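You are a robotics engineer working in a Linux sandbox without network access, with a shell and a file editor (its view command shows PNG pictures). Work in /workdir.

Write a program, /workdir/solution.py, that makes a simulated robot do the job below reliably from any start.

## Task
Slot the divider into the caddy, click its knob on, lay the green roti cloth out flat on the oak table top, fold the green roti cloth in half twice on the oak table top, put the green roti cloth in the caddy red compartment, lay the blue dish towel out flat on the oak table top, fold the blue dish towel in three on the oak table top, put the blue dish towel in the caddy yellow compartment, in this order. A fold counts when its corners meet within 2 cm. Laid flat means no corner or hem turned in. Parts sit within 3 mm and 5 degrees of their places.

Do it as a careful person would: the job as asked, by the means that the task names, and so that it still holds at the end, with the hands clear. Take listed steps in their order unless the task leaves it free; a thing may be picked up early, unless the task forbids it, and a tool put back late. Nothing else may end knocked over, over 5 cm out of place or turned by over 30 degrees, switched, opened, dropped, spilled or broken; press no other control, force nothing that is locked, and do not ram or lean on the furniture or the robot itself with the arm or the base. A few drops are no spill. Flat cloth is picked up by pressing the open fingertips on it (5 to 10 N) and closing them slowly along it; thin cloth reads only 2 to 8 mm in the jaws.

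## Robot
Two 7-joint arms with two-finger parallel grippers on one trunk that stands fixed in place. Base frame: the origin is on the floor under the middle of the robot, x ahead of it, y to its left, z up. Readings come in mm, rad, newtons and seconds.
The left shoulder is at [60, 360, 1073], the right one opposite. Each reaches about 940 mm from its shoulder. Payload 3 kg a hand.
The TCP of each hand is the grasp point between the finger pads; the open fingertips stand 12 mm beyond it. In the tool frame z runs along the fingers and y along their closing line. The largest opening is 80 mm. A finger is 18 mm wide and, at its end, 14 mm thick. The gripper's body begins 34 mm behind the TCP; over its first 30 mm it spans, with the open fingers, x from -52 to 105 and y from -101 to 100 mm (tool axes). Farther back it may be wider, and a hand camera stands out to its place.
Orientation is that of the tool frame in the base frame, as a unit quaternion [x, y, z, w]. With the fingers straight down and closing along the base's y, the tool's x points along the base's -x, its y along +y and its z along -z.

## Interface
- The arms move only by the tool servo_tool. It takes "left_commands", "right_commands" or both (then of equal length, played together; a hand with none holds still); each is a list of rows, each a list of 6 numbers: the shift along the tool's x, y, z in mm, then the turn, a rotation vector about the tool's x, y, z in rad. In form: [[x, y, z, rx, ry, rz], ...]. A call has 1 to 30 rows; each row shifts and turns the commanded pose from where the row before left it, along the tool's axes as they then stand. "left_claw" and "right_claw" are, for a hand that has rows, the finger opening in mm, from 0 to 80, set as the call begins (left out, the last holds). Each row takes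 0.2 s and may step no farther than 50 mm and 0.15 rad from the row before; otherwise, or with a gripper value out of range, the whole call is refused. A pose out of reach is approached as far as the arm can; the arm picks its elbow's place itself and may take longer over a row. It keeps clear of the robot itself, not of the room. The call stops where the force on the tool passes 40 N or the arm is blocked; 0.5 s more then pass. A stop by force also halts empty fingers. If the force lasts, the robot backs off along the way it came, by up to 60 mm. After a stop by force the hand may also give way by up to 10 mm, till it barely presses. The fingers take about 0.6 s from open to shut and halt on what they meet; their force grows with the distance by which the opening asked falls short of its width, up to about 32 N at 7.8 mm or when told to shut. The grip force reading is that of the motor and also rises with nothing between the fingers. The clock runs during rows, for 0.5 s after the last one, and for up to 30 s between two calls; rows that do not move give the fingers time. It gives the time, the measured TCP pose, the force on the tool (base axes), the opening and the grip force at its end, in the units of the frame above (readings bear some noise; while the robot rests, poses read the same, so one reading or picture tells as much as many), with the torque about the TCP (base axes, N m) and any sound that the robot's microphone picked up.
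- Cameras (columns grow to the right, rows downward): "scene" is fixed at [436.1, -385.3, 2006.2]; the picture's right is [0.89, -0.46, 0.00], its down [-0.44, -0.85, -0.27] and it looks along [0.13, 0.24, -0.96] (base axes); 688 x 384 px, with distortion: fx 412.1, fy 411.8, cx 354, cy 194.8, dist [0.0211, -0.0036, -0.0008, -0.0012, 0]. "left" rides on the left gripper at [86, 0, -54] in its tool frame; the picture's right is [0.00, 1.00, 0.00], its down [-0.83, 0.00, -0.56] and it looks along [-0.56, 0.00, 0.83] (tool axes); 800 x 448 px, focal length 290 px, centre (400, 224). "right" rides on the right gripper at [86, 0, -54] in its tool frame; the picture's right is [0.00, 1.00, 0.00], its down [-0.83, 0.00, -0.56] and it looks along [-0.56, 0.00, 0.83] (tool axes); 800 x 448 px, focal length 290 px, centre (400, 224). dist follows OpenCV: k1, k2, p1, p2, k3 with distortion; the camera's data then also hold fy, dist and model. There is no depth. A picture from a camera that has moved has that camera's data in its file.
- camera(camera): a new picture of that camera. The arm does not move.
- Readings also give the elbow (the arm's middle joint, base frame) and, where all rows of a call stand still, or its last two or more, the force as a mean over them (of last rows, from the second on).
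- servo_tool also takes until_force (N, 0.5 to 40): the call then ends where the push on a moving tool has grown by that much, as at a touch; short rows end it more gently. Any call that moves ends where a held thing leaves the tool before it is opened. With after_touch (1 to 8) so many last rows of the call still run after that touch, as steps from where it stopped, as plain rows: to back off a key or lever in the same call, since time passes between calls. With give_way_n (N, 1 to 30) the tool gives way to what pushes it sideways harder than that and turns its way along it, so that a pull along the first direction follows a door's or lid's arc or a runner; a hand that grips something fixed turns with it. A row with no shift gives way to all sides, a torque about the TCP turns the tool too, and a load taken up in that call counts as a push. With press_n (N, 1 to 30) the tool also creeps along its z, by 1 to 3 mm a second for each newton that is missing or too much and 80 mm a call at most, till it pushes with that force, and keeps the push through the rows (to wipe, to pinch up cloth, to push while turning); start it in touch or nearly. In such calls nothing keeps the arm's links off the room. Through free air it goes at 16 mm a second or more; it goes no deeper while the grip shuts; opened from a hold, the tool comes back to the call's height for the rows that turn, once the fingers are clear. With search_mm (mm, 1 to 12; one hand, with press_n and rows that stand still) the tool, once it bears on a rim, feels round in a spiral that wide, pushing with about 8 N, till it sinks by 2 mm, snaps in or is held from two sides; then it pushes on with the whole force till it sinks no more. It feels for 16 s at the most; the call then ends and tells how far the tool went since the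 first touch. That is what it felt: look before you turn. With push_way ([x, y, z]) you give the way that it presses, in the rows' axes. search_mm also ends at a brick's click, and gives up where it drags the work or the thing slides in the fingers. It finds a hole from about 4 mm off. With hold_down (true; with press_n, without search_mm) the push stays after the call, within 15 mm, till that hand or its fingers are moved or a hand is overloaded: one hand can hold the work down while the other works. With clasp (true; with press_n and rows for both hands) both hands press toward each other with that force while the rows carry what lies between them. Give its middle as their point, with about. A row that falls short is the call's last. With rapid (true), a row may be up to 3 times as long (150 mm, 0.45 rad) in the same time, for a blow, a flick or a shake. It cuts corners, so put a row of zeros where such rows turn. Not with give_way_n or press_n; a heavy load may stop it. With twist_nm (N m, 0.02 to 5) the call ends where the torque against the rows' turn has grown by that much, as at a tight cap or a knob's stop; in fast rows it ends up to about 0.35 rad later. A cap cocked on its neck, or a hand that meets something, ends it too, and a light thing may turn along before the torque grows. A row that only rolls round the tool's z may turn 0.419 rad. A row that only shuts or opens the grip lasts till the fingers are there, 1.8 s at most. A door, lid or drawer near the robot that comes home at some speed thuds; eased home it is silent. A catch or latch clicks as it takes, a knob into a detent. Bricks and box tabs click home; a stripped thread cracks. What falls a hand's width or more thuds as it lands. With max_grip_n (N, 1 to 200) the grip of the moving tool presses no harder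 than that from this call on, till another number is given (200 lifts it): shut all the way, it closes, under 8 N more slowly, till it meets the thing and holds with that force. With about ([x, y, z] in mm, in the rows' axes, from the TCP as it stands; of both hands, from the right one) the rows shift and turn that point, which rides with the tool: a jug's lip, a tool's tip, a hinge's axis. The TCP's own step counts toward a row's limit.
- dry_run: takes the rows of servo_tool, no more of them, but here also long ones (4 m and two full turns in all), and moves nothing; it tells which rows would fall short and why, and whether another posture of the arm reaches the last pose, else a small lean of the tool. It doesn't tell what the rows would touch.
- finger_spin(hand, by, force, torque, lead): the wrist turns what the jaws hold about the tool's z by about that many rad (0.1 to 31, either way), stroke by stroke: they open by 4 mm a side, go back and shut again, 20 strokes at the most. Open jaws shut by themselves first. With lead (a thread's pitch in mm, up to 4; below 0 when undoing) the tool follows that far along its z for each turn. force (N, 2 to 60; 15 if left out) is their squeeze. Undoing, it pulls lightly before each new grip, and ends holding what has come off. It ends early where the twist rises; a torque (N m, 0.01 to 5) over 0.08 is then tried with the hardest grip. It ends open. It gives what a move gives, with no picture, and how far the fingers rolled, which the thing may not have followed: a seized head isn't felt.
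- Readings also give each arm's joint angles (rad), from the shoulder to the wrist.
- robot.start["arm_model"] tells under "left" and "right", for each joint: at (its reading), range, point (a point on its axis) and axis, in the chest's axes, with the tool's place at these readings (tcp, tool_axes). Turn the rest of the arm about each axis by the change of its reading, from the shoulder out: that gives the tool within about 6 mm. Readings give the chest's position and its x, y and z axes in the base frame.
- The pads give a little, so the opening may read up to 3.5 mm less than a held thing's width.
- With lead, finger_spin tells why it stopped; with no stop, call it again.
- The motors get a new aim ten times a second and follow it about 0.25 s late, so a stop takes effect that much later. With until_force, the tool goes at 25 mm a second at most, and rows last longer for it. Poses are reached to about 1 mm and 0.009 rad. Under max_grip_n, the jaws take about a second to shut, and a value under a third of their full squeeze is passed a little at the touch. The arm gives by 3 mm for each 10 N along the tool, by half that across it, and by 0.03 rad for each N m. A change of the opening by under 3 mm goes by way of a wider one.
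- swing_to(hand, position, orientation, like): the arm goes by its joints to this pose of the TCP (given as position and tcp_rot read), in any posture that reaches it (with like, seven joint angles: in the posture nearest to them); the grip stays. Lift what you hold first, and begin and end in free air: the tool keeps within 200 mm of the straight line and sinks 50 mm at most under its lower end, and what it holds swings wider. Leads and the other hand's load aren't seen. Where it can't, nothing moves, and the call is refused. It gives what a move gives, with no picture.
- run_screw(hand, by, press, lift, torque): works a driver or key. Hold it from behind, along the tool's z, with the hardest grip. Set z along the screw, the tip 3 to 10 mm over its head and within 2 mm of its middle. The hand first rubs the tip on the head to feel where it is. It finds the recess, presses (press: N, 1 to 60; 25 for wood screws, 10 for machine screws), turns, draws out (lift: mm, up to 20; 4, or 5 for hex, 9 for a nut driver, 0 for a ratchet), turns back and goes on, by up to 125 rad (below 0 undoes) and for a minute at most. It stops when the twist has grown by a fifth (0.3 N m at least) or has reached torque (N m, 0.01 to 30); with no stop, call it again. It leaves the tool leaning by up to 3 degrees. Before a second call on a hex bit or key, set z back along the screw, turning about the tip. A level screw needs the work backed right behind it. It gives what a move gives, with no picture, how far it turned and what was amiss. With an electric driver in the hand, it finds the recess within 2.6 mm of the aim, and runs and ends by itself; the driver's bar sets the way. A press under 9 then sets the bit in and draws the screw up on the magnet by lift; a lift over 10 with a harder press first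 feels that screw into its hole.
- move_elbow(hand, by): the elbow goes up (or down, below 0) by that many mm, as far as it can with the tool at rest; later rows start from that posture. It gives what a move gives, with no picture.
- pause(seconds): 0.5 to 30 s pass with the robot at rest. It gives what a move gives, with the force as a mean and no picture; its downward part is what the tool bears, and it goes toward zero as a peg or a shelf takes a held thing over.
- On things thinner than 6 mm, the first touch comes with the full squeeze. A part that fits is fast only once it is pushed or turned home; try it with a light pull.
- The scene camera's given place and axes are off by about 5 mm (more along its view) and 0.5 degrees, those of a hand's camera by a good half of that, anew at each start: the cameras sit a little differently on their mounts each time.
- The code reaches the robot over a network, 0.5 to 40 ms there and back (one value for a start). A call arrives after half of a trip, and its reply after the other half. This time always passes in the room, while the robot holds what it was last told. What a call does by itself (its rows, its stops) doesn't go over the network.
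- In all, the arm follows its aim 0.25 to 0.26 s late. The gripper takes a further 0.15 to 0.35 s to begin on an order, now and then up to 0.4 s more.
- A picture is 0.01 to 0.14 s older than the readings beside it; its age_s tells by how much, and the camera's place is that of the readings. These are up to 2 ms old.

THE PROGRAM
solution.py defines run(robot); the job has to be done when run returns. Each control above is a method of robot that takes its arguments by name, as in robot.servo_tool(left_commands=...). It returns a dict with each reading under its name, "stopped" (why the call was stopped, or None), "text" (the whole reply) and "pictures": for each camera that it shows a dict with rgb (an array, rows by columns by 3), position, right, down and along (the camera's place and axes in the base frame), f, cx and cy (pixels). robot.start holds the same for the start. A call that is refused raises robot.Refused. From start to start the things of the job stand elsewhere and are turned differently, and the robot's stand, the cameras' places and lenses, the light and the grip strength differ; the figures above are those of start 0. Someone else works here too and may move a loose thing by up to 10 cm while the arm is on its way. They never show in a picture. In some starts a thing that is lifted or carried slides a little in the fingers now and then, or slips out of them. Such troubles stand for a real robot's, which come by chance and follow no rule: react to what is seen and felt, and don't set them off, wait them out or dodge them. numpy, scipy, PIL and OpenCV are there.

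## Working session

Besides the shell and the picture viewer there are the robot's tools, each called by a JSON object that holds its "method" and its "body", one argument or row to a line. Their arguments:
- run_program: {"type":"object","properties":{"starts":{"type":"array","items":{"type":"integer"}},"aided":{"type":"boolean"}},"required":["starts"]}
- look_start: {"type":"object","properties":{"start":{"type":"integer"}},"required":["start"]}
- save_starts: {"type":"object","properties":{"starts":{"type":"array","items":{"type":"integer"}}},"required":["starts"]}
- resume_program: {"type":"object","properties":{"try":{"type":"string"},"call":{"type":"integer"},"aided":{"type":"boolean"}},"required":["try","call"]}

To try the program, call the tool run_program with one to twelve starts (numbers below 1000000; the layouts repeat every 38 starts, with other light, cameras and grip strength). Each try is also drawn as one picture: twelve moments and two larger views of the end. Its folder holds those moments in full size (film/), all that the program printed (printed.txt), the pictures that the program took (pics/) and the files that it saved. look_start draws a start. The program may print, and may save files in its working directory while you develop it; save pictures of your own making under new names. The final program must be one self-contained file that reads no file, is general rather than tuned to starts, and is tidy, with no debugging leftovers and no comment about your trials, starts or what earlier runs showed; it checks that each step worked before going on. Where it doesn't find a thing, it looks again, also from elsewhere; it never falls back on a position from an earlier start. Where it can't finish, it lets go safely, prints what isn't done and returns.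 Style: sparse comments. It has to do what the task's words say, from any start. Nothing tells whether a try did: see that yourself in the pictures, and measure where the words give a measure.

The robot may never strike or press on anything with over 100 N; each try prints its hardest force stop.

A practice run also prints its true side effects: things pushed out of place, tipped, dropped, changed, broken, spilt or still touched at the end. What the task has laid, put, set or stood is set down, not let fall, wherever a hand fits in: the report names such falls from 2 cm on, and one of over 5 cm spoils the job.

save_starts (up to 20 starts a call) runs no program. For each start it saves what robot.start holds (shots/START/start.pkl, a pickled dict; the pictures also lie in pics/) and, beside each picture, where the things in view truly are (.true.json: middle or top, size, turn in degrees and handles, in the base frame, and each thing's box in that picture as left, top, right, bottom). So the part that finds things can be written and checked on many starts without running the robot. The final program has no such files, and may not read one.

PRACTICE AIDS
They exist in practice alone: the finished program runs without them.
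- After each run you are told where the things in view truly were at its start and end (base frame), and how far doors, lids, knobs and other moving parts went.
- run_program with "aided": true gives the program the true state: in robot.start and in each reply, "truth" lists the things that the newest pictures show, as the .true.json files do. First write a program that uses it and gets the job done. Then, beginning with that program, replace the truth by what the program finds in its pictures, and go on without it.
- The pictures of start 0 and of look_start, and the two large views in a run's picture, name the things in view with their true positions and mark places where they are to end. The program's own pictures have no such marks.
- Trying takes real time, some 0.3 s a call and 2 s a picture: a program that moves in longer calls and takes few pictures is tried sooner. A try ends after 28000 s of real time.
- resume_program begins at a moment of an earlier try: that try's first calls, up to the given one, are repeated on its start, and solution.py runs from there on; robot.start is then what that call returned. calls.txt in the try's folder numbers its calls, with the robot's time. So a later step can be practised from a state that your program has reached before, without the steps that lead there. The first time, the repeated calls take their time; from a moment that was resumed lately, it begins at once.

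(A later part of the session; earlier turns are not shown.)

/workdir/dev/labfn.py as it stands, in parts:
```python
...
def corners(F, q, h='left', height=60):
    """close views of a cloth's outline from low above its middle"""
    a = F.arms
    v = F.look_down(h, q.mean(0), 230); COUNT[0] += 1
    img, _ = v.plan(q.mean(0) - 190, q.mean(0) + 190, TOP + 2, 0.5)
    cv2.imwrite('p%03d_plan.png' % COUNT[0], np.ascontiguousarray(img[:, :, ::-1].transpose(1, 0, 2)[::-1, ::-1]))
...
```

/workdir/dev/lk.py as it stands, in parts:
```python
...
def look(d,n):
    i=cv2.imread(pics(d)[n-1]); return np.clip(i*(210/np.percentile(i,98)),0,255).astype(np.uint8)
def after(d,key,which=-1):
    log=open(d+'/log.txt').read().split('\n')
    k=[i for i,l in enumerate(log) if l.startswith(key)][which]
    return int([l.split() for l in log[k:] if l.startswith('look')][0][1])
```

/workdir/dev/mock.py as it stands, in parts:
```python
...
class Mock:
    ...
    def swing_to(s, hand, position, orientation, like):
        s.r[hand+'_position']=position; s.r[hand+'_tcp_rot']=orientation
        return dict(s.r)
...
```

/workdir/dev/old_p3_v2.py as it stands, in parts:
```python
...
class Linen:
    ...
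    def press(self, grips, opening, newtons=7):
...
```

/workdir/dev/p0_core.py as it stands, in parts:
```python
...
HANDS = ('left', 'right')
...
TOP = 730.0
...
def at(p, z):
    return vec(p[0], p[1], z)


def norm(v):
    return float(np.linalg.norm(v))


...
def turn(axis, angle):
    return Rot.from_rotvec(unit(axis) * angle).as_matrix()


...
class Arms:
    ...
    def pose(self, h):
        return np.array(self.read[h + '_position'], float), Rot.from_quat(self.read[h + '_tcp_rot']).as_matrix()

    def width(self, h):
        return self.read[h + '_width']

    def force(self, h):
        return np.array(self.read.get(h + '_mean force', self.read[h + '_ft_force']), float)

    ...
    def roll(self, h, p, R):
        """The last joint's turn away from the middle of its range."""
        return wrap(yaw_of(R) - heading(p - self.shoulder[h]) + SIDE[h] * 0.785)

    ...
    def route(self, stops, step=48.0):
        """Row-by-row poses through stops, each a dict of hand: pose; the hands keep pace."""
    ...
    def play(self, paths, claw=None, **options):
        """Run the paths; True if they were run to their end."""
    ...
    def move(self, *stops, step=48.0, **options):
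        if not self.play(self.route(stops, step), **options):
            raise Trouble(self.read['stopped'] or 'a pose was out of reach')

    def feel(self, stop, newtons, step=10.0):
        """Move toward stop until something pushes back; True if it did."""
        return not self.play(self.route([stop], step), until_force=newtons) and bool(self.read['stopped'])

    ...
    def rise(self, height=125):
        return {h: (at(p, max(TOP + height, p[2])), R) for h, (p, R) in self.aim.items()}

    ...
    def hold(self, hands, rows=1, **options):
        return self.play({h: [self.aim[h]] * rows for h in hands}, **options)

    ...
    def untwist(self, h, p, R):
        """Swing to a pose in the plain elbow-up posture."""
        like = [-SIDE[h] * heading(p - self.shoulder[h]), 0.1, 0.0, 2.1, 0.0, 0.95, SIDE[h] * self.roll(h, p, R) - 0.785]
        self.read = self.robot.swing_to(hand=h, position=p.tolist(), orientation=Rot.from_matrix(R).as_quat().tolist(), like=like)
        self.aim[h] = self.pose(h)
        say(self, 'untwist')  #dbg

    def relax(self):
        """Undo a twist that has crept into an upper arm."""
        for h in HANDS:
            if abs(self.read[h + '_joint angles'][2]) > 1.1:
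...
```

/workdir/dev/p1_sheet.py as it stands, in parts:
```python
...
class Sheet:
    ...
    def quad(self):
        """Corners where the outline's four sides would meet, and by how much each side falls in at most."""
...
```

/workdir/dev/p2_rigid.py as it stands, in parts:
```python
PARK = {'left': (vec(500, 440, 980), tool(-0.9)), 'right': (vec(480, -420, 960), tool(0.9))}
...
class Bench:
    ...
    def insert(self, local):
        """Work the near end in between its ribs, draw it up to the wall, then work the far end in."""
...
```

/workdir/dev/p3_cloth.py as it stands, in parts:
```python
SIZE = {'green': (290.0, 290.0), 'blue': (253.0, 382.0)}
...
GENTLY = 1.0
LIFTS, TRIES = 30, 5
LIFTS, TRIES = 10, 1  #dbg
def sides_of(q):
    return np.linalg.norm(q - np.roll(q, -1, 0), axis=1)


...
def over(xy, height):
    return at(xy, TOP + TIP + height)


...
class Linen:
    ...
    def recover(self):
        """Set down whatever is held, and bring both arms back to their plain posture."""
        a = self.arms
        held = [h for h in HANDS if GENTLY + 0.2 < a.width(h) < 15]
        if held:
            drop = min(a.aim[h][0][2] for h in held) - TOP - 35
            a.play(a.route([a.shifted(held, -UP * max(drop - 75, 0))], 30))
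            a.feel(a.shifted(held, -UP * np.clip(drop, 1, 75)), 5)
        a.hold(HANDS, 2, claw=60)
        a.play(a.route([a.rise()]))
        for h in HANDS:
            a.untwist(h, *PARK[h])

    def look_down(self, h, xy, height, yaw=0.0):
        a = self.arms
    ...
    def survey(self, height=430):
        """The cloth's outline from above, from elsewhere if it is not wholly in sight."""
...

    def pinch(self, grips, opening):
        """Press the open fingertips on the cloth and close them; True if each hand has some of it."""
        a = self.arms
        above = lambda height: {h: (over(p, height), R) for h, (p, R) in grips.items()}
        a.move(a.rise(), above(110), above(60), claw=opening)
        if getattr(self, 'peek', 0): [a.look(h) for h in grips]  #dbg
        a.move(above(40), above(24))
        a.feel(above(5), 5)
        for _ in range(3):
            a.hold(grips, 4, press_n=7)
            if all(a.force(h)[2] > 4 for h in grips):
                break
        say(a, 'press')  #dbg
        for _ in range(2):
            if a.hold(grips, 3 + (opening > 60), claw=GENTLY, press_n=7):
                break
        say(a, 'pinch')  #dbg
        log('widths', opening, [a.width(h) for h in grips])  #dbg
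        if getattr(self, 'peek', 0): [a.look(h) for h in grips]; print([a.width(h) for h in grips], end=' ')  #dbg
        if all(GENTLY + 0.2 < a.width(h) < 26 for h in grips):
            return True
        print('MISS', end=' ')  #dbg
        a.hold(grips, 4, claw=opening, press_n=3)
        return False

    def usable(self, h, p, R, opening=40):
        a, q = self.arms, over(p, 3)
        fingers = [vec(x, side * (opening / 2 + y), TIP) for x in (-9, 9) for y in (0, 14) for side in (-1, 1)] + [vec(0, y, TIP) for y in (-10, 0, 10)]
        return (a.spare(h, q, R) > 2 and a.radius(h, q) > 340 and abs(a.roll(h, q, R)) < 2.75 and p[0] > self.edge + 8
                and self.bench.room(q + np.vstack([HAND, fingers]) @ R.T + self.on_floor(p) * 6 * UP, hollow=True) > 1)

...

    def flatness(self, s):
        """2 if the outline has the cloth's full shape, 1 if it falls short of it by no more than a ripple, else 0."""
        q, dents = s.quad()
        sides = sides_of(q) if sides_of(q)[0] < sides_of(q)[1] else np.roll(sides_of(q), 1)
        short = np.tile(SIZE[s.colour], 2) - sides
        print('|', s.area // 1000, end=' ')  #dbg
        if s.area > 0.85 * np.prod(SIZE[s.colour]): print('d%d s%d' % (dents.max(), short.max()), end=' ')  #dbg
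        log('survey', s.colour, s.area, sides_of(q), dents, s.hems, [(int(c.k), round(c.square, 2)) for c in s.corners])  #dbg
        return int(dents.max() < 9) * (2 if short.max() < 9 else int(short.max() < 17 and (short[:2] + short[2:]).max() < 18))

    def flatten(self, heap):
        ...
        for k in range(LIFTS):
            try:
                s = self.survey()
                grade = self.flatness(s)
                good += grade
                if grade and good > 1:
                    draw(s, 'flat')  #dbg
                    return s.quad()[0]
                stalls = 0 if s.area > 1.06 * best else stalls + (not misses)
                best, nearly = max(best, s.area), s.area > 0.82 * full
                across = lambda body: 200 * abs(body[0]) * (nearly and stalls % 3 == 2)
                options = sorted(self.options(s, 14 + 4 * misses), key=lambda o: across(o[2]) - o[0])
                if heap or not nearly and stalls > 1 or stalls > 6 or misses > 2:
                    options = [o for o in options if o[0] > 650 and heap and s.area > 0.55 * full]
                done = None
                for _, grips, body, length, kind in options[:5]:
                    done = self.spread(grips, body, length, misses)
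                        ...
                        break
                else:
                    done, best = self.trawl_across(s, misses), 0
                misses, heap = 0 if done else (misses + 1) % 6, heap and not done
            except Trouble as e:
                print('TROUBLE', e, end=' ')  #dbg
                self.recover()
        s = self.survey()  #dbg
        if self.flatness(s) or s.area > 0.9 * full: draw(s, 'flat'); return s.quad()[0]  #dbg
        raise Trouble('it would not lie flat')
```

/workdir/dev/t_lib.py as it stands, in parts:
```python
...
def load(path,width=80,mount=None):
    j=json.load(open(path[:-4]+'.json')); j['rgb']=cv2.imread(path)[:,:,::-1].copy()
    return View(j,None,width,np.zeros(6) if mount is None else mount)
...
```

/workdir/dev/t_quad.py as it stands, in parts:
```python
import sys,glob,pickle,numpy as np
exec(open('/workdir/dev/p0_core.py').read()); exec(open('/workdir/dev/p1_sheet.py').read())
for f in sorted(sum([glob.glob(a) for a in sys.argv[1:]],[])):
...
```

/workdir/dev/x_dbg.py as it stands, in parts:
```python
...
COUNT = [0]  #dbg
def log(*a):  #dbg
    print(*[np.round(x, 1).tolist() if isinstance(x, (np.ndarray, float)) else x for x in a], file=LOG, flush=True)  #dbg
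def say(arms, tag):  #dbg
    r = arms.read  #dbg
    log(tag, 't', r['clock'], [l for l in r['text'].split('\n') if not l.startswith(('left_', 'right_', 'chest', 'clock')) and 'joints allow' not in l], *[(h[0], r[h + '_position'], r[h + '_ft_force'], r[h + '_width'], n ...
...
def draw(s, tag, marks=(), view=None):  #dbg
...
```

View /workdir/view/a.png

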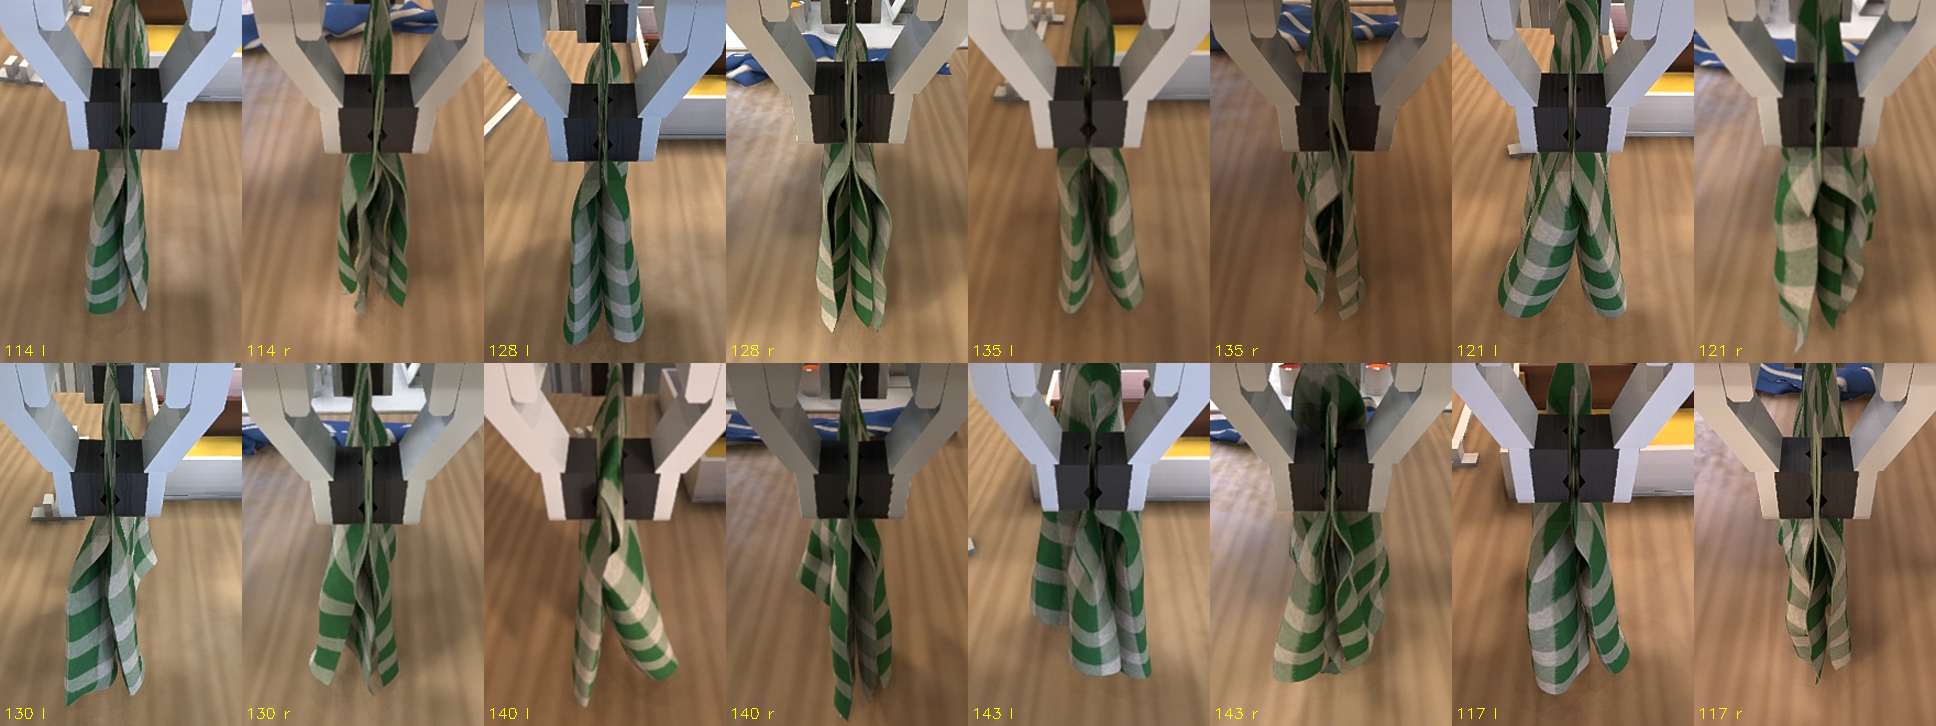

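```bash
cd /workdir && python - <<'E'
import glob,cv2,numpy as np,sys,pickle
sys.path.insert(0,'dev'); import lk
rows=[]
for s in (114,128,135,121,130,140,143,117):
    d='runs/039_start%d'%s
    n=lk.after(d,'widths 76')
    for k,h in ((n,'l'),(n+1,'r')):
        i=np.ascontiguousarray(lk.look(d,k)[::-1,::-1][0:260,310:490]); i=cv2.resize(i,None,fx=1.35,fy=1.35,interpolation=cv2.INTER_CUBIC)
        cv2.putText(i,'%d %s'%(s,h),(3,340),0,0.5,(0,255,255),1); rows.append(i)
    L=open(d+'/log.txt').read().split('\n'); k=[i for i,l in enumerate(L) if l.startswith('widths 76')][0]
    for l in L[k-2:k]: print(s,l[:60], [x.split(', array')[0][-52:] for x in l.split("('")[1:]])
cv2.imwrite('view/a.png',np.vstack([np.hstack(rows[:8]),np.hstack(rows[8:])]))
E
```

```text
114 press t 567.0 ['stops so far: 1, the hardest at 40 N'] ('l', ["l', [542.3, 153.3, 743.7], [-1.7, 1.2, 7.5], 75.5", "r', [561.1, 37.1, 744.2], [-0.2, 0.5, 5.7], 75.9"]
114 pinch t 573.2 ['stops so far: 1, the hardest at 40 N'] ('l', ["l', [541.4, 152.8, 743.8], [-1.9, -1.6, 7.2], 3.1", "r', [561.0, 37.9, 744.3], [-1.0, 1.4, 7.1], 3.3"]
128 press t 378.9 [] ('l', [544.3, 183.7, 744.0], [-1.1, 0.3, 6. ["l', [544.3, 183.7, 744.0], [-1.1, 0.3, 6.9], 75.4", "r', [561.3, 71.1, 744.5], [-0.5, -2.7, 7.2], 76.1"]
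128 pinch t 382.7 [] ('l', [544.1, 183.3, 744.1], [-0.3, 0.6, 4. ["l', [544.1, 183.3, 744.1], [-0.3, 0.6, 4.6], 2.9", "r', [561.7, 71.5, 744.5], [0.4, -0.1, 5.9], 3.8"]
135 press t 322.6 ['stops so far: 1, the hardest at 40 N'] ('l', ["l', [544.2, 166.4, 743.8], [-1.5, 0.6, 7.3], 75.9", "r', [573.3, 52.0, 744.1], [-1.3, -1.0, 7.4], 75.7"]
135 pinch t 328.7 ['stops so far: 1, the hardest at 40 N'] ('l', ["l', [544.9, 166.2, 743.7], [1.0, -0.4, 6.4], 2.1", "r', [573.9, 52.5, 744.1], [-0.7, -0.3, 6.3], 4.7"]
121 press t 510.3 [] ('l', [570.0, 221.9, 744.1], [-1.8, 1.6, 7. ["l', [570.0, 221.9, 744.1], [-1.8, 1.6, 7.5], 75.9", "r', [583.6, 109.3, 744.3], [-0.8, 0.1, 6.3], 76.0"]
121 pinch t 513.7 [] ('l', [569.9, 221.4, 744.4], [1.2, -0.9, 7. ["l', [569.9, 221.4, 744.4], [1.2, -0.9, 7.8], 7.9", "r', [583.5, 109.7, 744.4], [-0.9, -0.4, 8.2], 3.3"]
130 press t 315.3 ['stops so far: 2, the hardest at 40 N'] ('l', ["l', [533.1, 197.1, 744.1], [-0.1, -0.3, 5.7], 75.9", "r', [559.5, 85.8, 744.8], [-1.0, -1.1, 7.1], 76.0"]
130 pinch t 318.6 ['stops so far: 2, the hardest at 40 N'] ('l', ["l', [533.5, 196.5, 744.2], [-0.1, -0.1, 7.0], 3.1", "r', [559.8, 85.8, 745.1], [-0.6, -1.3, 8.1], 10.4"]
140 pinch t 309.6 [] ('l', [552.1, 163.0, 744.3], [1.0, -0.3, 5. ["l', [552.1, 163.0, 744.3], [1.0, -0.3, 5.7], 7.8"]
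140         2.970e-01, -7.030e-01])) ('r', [576.7, 53.1, 744.9], ["r', [576.7, 53.1, 744.9], [-0.1, 1.0, 7.3], 3.3"]
143 press t 411.9 [] ('l', [581.6, 199.9, 743.9], [0.7, 0.0, 6.1 ["l', [581.6, 199.9, 743.9], [0.7, 0.0, 6.1], 76.2", "r', [593.6, 84.8, 744.6], [0.2, 0.1, 6.9], 75.9"]
143 pinch t 418.0 [] ('l', [581.7, 199.5, 743.9], [0.1, -0.6, 6. ["l', [581.7, 199.5, 743.9], [0.1, -0.6, 6.8], 2.8", "r', [593.5, 85.5, 744.7], [-1.2, 0.3, 6.4], 7.1"]
117 press t 507.5 [] ('l', [545.5, 152.3, 743.9], [-0.4, -0.7, 6 ["l', [545.5, 152.3, 743.9], [-0.4, -0.7, 6.9], 75.6", "r', [571.6, 39.1, 744.5], [-1.4, -0.9, 7.1], 76.0"]
117 pinch t 513.7 [] ('l', [546.1, 152.4, 743.8], [-0.4, -1.2, 7 ["l', [546.1, 152.4, 743.8], [-0.4, -1.2, 7.3], 3.2", "r', [571.8, 39.6, 744.5], [-0.5, 1.0, 8.0], 3.1"]
```

View /workdir/view/a.png

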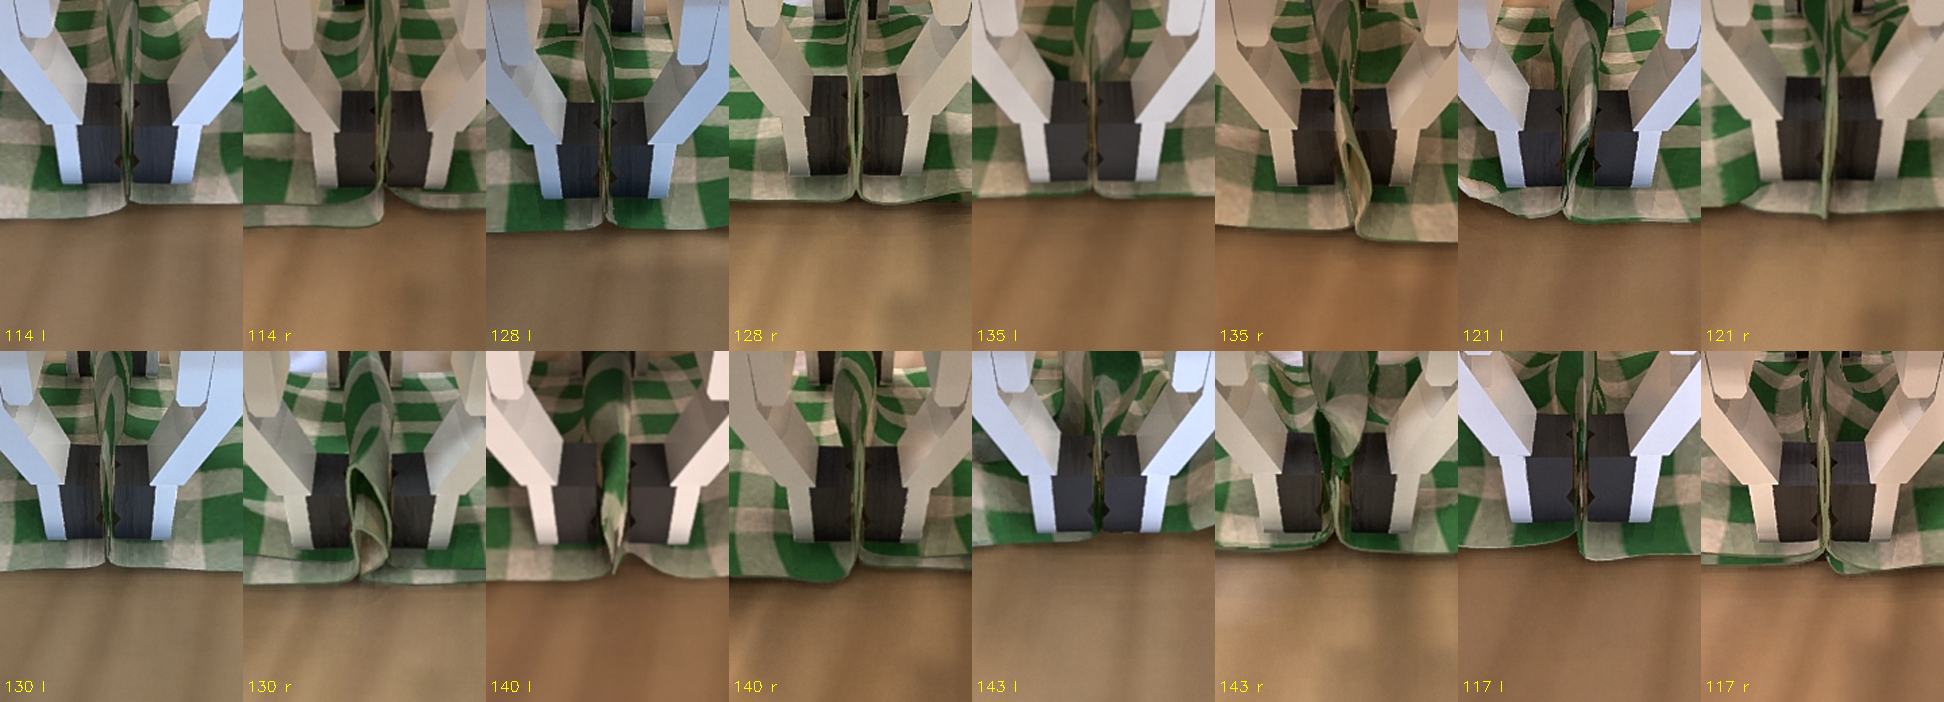

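```bash
cd /workdir && python - <<'E'
p='dev/p3_cloth.py'; s=open(p).read()
old=s[s.index("    def pinch(self, grips, opening):"):s.index("    def usable(self")]
new='''    def press(self, hands):
        """Bear down, rocking each hand till its two fingertips share the load."""
        a, rock = self.arms, dict.fromkeys(hands, 0.0)
        for _ in range(5):
            a.play({h: [(a.aim[h][0], turn(a.aim[h][1][:, 0], rock[h]) @ a.aim[h][1])] * 4 for h in hands}, press_n=8)
            rock = {h: 0.03 * a.aim[h][1][:, 0] @ a.read[h + '_moment'] for h in hands}
            log('rock', *[np.r_[a.force(h)[2], rock[h] / 0.0003] for h in hands])  #dbg
            if all(a.force(h)[2] > 5 and abs(rock[h]) < 0.002 for h in hands):
                return

    def pinch(self, grips, opening, thickest=26):
        """Press the open fingertips on the cloth and close them; True if each hand has a fold of it."""
        a = self.arms
        above = lambda height: {h: (over(p, height), R) for h, (p, R) in grips.items()}
        a.move(a.rise(), above(110), above(60), claw=opening)
        a.move(above(40), above(24))
        a.feel(above(5), 5)
        self.press(grips)
        say(a, 'press')  #dbg
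        for _ in range(2):
            if a.hold(grips, 3 + (opening > 55), claw=GENTLY, press_n=8):
                break
        say(a, 'pinch')  #dbg
        log('widths', opening, [a.width(h) for h in grips])  #dbg
        if getattr(self, 'peek', 0): jaws(self, grips); print('w', *[a.width(h) for h in grips], end=' ')  #dbg
        if all(GENTLY + 0.2 < a.width(h) < thickest for h in grips):
            return True
        print('MISS', end=' ')  #dbg
        a.hold(grips, 4, claw=opening, press_n=6)
        return False

'''
s=s.replace(old,new)
s=s.replace('''        for h in HANDS:
            a.untwist(h, *PARK[h])
''','''        for h in HANDS:
            a.play(a.route([{h: (at(a.aim[h][0], TOP + 250), a.aim[h][1])}]))
            a.untwist(h, *PARK[h])
''')
old=s[s.index("    def flatness(self, s):"):s.index("                stalls = 0 if")]
new='''    def flaw(self, s):
        """By how much the outline falls short of the cloth's full shape, at a side or at a corner."""
        q, dents = s.quad()
        sides = sides_of(q) if sides_of(q)[0] < sides_of(q)[1] else np.roll(sides_of(q), 1)
        short = np.tile(SIZE[s.colour], 2) - sides
        blunt = np.linalg.norm(s.rim[:, None] - q, axis=2).min(0)
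        print('|', s.area // 1000, end=' ')  #dbg
        if s.area > 0.85 * np.prod(SIZE[s.colour]): print('d%d g%d s%d' % (dents.max(), blunt.max(), short.max()), end=' ')  #dbg
        log('survey', s.colour, s.area, sides_of(q), dents, s.hems, [(int(c.k), round(c.square, 2)) for c in s.corners])  #dbg
        return max(dents.max(), blunt.max(), short.max() - 3, (short[:2] + short[2:]).max() / 2)

    def flatten(self, heap):
        """Lift and lay the cloth again and again till all four hems and corners show; gives the corners."""
        full, best, stalls, misses, allowed = np.prod(SIZE[self.colour]), 0, 0, 0, 9
        for _ in range(LIFTS):
            try:
                s = self.survey()
                flaw = self.flaw(s)
                if flaw < allowed:
                    draw(s, 'flat')  #dbg
                    return s.quad()[0]
                allowed = min(allowed + 0.7 * (flaw < 20), 13)
'''
s=s.replace(old,new)
s=s.replace("if self.flatness(s) or s.area > 0.9 * full","if self.flaw(s) < 13 or s.area > 0.9 * full")
open(p,'w').write(s)

p='dev/p0_core.py'; s=open(p).read()
s=s.replace('''        self.read = self.robot.swing_to(hand=h, position=p.tolist(), orientation=Rot.from_matrix(R).as_quat().tolist(), like=like)
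        self.aim[h] = self.pose(h)
''','''        try:
            self.read = self.robot.swing_to(hand=h, position=p.tolist(), orientation=Rot.from_matrix(R).as_quat().tolist(), like=like)
            self.aim[h] = self.pose(h)
        except self.robot.Refused:
            print('REFUSED', end=' ')  #dbg
            self.play(self.route([{h: (p, R)}]))
''')
open(p,'w').write(s)
open('dev/x_dbg.py','a').write('''def jaws(F, hands):  #dbg
    for h in hands:  #dbg
        COUNT[0] += 1; im = F.arms.look(h).rgb[::-1, ::-1, ::-1]  #dbg
        cv2.imwrite('j%03d_jaws_%s.png' % (COUNT[0], h[0]), np.clip(im * (210 / np.percentile(im, 98)), 0, 255).astype(np.uint8)[:280, 290:510])  #dbg
''')
E
grep -n "Refused\|MISS\|ended" runs/039_start121/log.txt | tail -5 | cut -c1-400; tail -8 runs/039_start121/log.txt | cut -c1-420; tail -5 runs/039_start121/calls.txt | cut -c1-300
```

```text
231:ended t 612.1 ["stopped in row 2 (left hand): the force on the tool changed by as much as was asked; the commanded pose now lies on the row's line, as far along as the tool got"] ('l', [469.8, 414.5, 744.6], [-0.8, 0.3, 2.0], 39.7, array([-0.476,  0.454,  0.211,  2.578, -0.625,  0.148, -0.993])) ('r', [524.3, 174.6, 748.7], [0.4, -0.6, -0.4], 40.1, array([ 0.606,  0.984,  0.305,  1.459, -0.375
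235:ended t 623.4 ["stopped in row 2 (left hand): the force on the tool changed by as much as was asked; the commanded pose now lies on the row's line, as far along as the tool got"] ('l', [543.2, 352.2, 1007.7], [-0.1, -2.1, 0.5], 2.6, array([-0.663, -0.141,  0.67 ,  2.372,  0.12 ,  0.887, -1.74 ])) ('r', [515.7, 97.1, 1006.4], [-0.3, 1.8, -0.1], 2.5, array([ 0.449,  0.372,  0.382,  1.765, -0.159
245:ended t 651.9 ["stopped in row 2 (left hand): the force on the tool changed by as much as was asked; the commanded pose now lies on the row's line, as far along as the tool got"] ('l', [662.1, 362.8, 1005.0], [-1.0, -3.2, -0.1], 2.2, array([-0.532,  0.264,  0.562,  1.948, -0.166,  0.974, -1.562])) ('r', [633.6, 87.4, 1008.3], [0.1, 1.7, 0.5], 2.3, array([ 0.503,  0.632,  0.223,  1.332, -0.148,
254:ended t 683.5 ["stopped in row 2 (left hand): the force on the tool changed by as much as was asked; the commanded pose now lies on the row's line, as far along as the tool got"] ('l', [546.6, 406.1, 1007.3], [0.0, -2.8, -0.8], 2.6, array([-0.723, -0.117,  0.621,  2.354,  0.089,  0.885, -1.822])) ('r', [514.1, 95.8, 1004.9], [1.0, 2.6, 0.4], 2.3, array([ 0.431,  0.372,  0.401,  1.773, -0.171, 
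261:ended t 707.3 ["stopped in row 2 (left hand): the force on the tool changed by as much as was asked; the commanded pose now lies on the row's line, as far along as the tool got"] ('l', [707.8, 297.6, 745.5], [-0.6, -0.4, 1.4], 49.6, array([-0.466,  1.049,  0.686,  1.553, -0.731,  1.005, -2.74 ])) ('r', [493.4, 314.2, 748.0], [0.7, 0.0, 0.1], 49.9, array([ 0.962,  1.244,  0.11 ,  0.951, -0.347,
laid t 691.8 [] ('l', [697.0, 388.9, 765.0], [-0.8, -0.8, 0.4], 2.6, array([-0.175,  0.757,  0.007,  2.056, -0.665, -0.197, -1.15 ])) ('r', [668.2, 81.5, 768.5], [-0.6, 0.3, -0.3], 2.3, array([ 0.717,  0.951, -0.096,  1.513, -0.716,  0.41 , -0.169]))
look 67 left
survey blue 97849 [249.2, 386.6, 255.5, 387.2] [3.8, 5.0, 3.1, 6.7] [(21, 367), (404, 257), (661, 388), (1049, 250)] [(21, 0.11), (404, 0.56), (661, 0.29), (1049, 0.23)]
lift [601.0, 305.3] -5.2 217.4 0
ended t 707.3 ["stopped in row 2 (left hand): the force on the tool changed by as much as was asked; the commanded pose now lies on the row's line, as far along as the tool got"] ('l', [707.8, 297.6, 745.5], [-0.6, -0.4, 1.4], 49.6, array([-0.466,  1.049,  0.686,  1.553, -0.731,  1.005, -2.74 ])) ('r', [493.4, 314.2, 748.0], [0.7, 0.0, 0.1], 49.9, array([ 0.962,  1.244,  0.11 ,  0.951, -0.347,  0.826,  1.311]))
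press t 708.8 [] ('l', [707.8, 297.5, 745.0], [-0.7, 1.2, 8.4], 49.6, array([-0.466,  1.049,  0.684,  1.555, -0.733,  0.998, -2.738])) ('r', [494.2, 314.7, 747.4], [-1.1, -1.7, 6.1], 49.9, array([ 0.963,  1.255,  0.108,  0.93 , -0.346,  0.838,  1.307]))
pinch t 712.0 [] ('l', [707.8, 298.0, 745.0], [1.1, -0.4, 6.2], 2.5, array([-0.466,  1.045,  0.682,  1.559, -0.733,  0.995, -2.737])) ('r', [494.3, 315.1, 746.0], [-0.1, 0.0, 6.8], 0.0, array([ 0.963,  1.257,  0.106,  0.934, -0.346,  0.829,  1.309]))
widths 50 [2.5, 0.0]
371 712.0 s servo_tool
372 714.5 s servo_tool
373 715.9 s servo_tool
374 717.1 s servo_tool
375 718.1 s servo_tool
```

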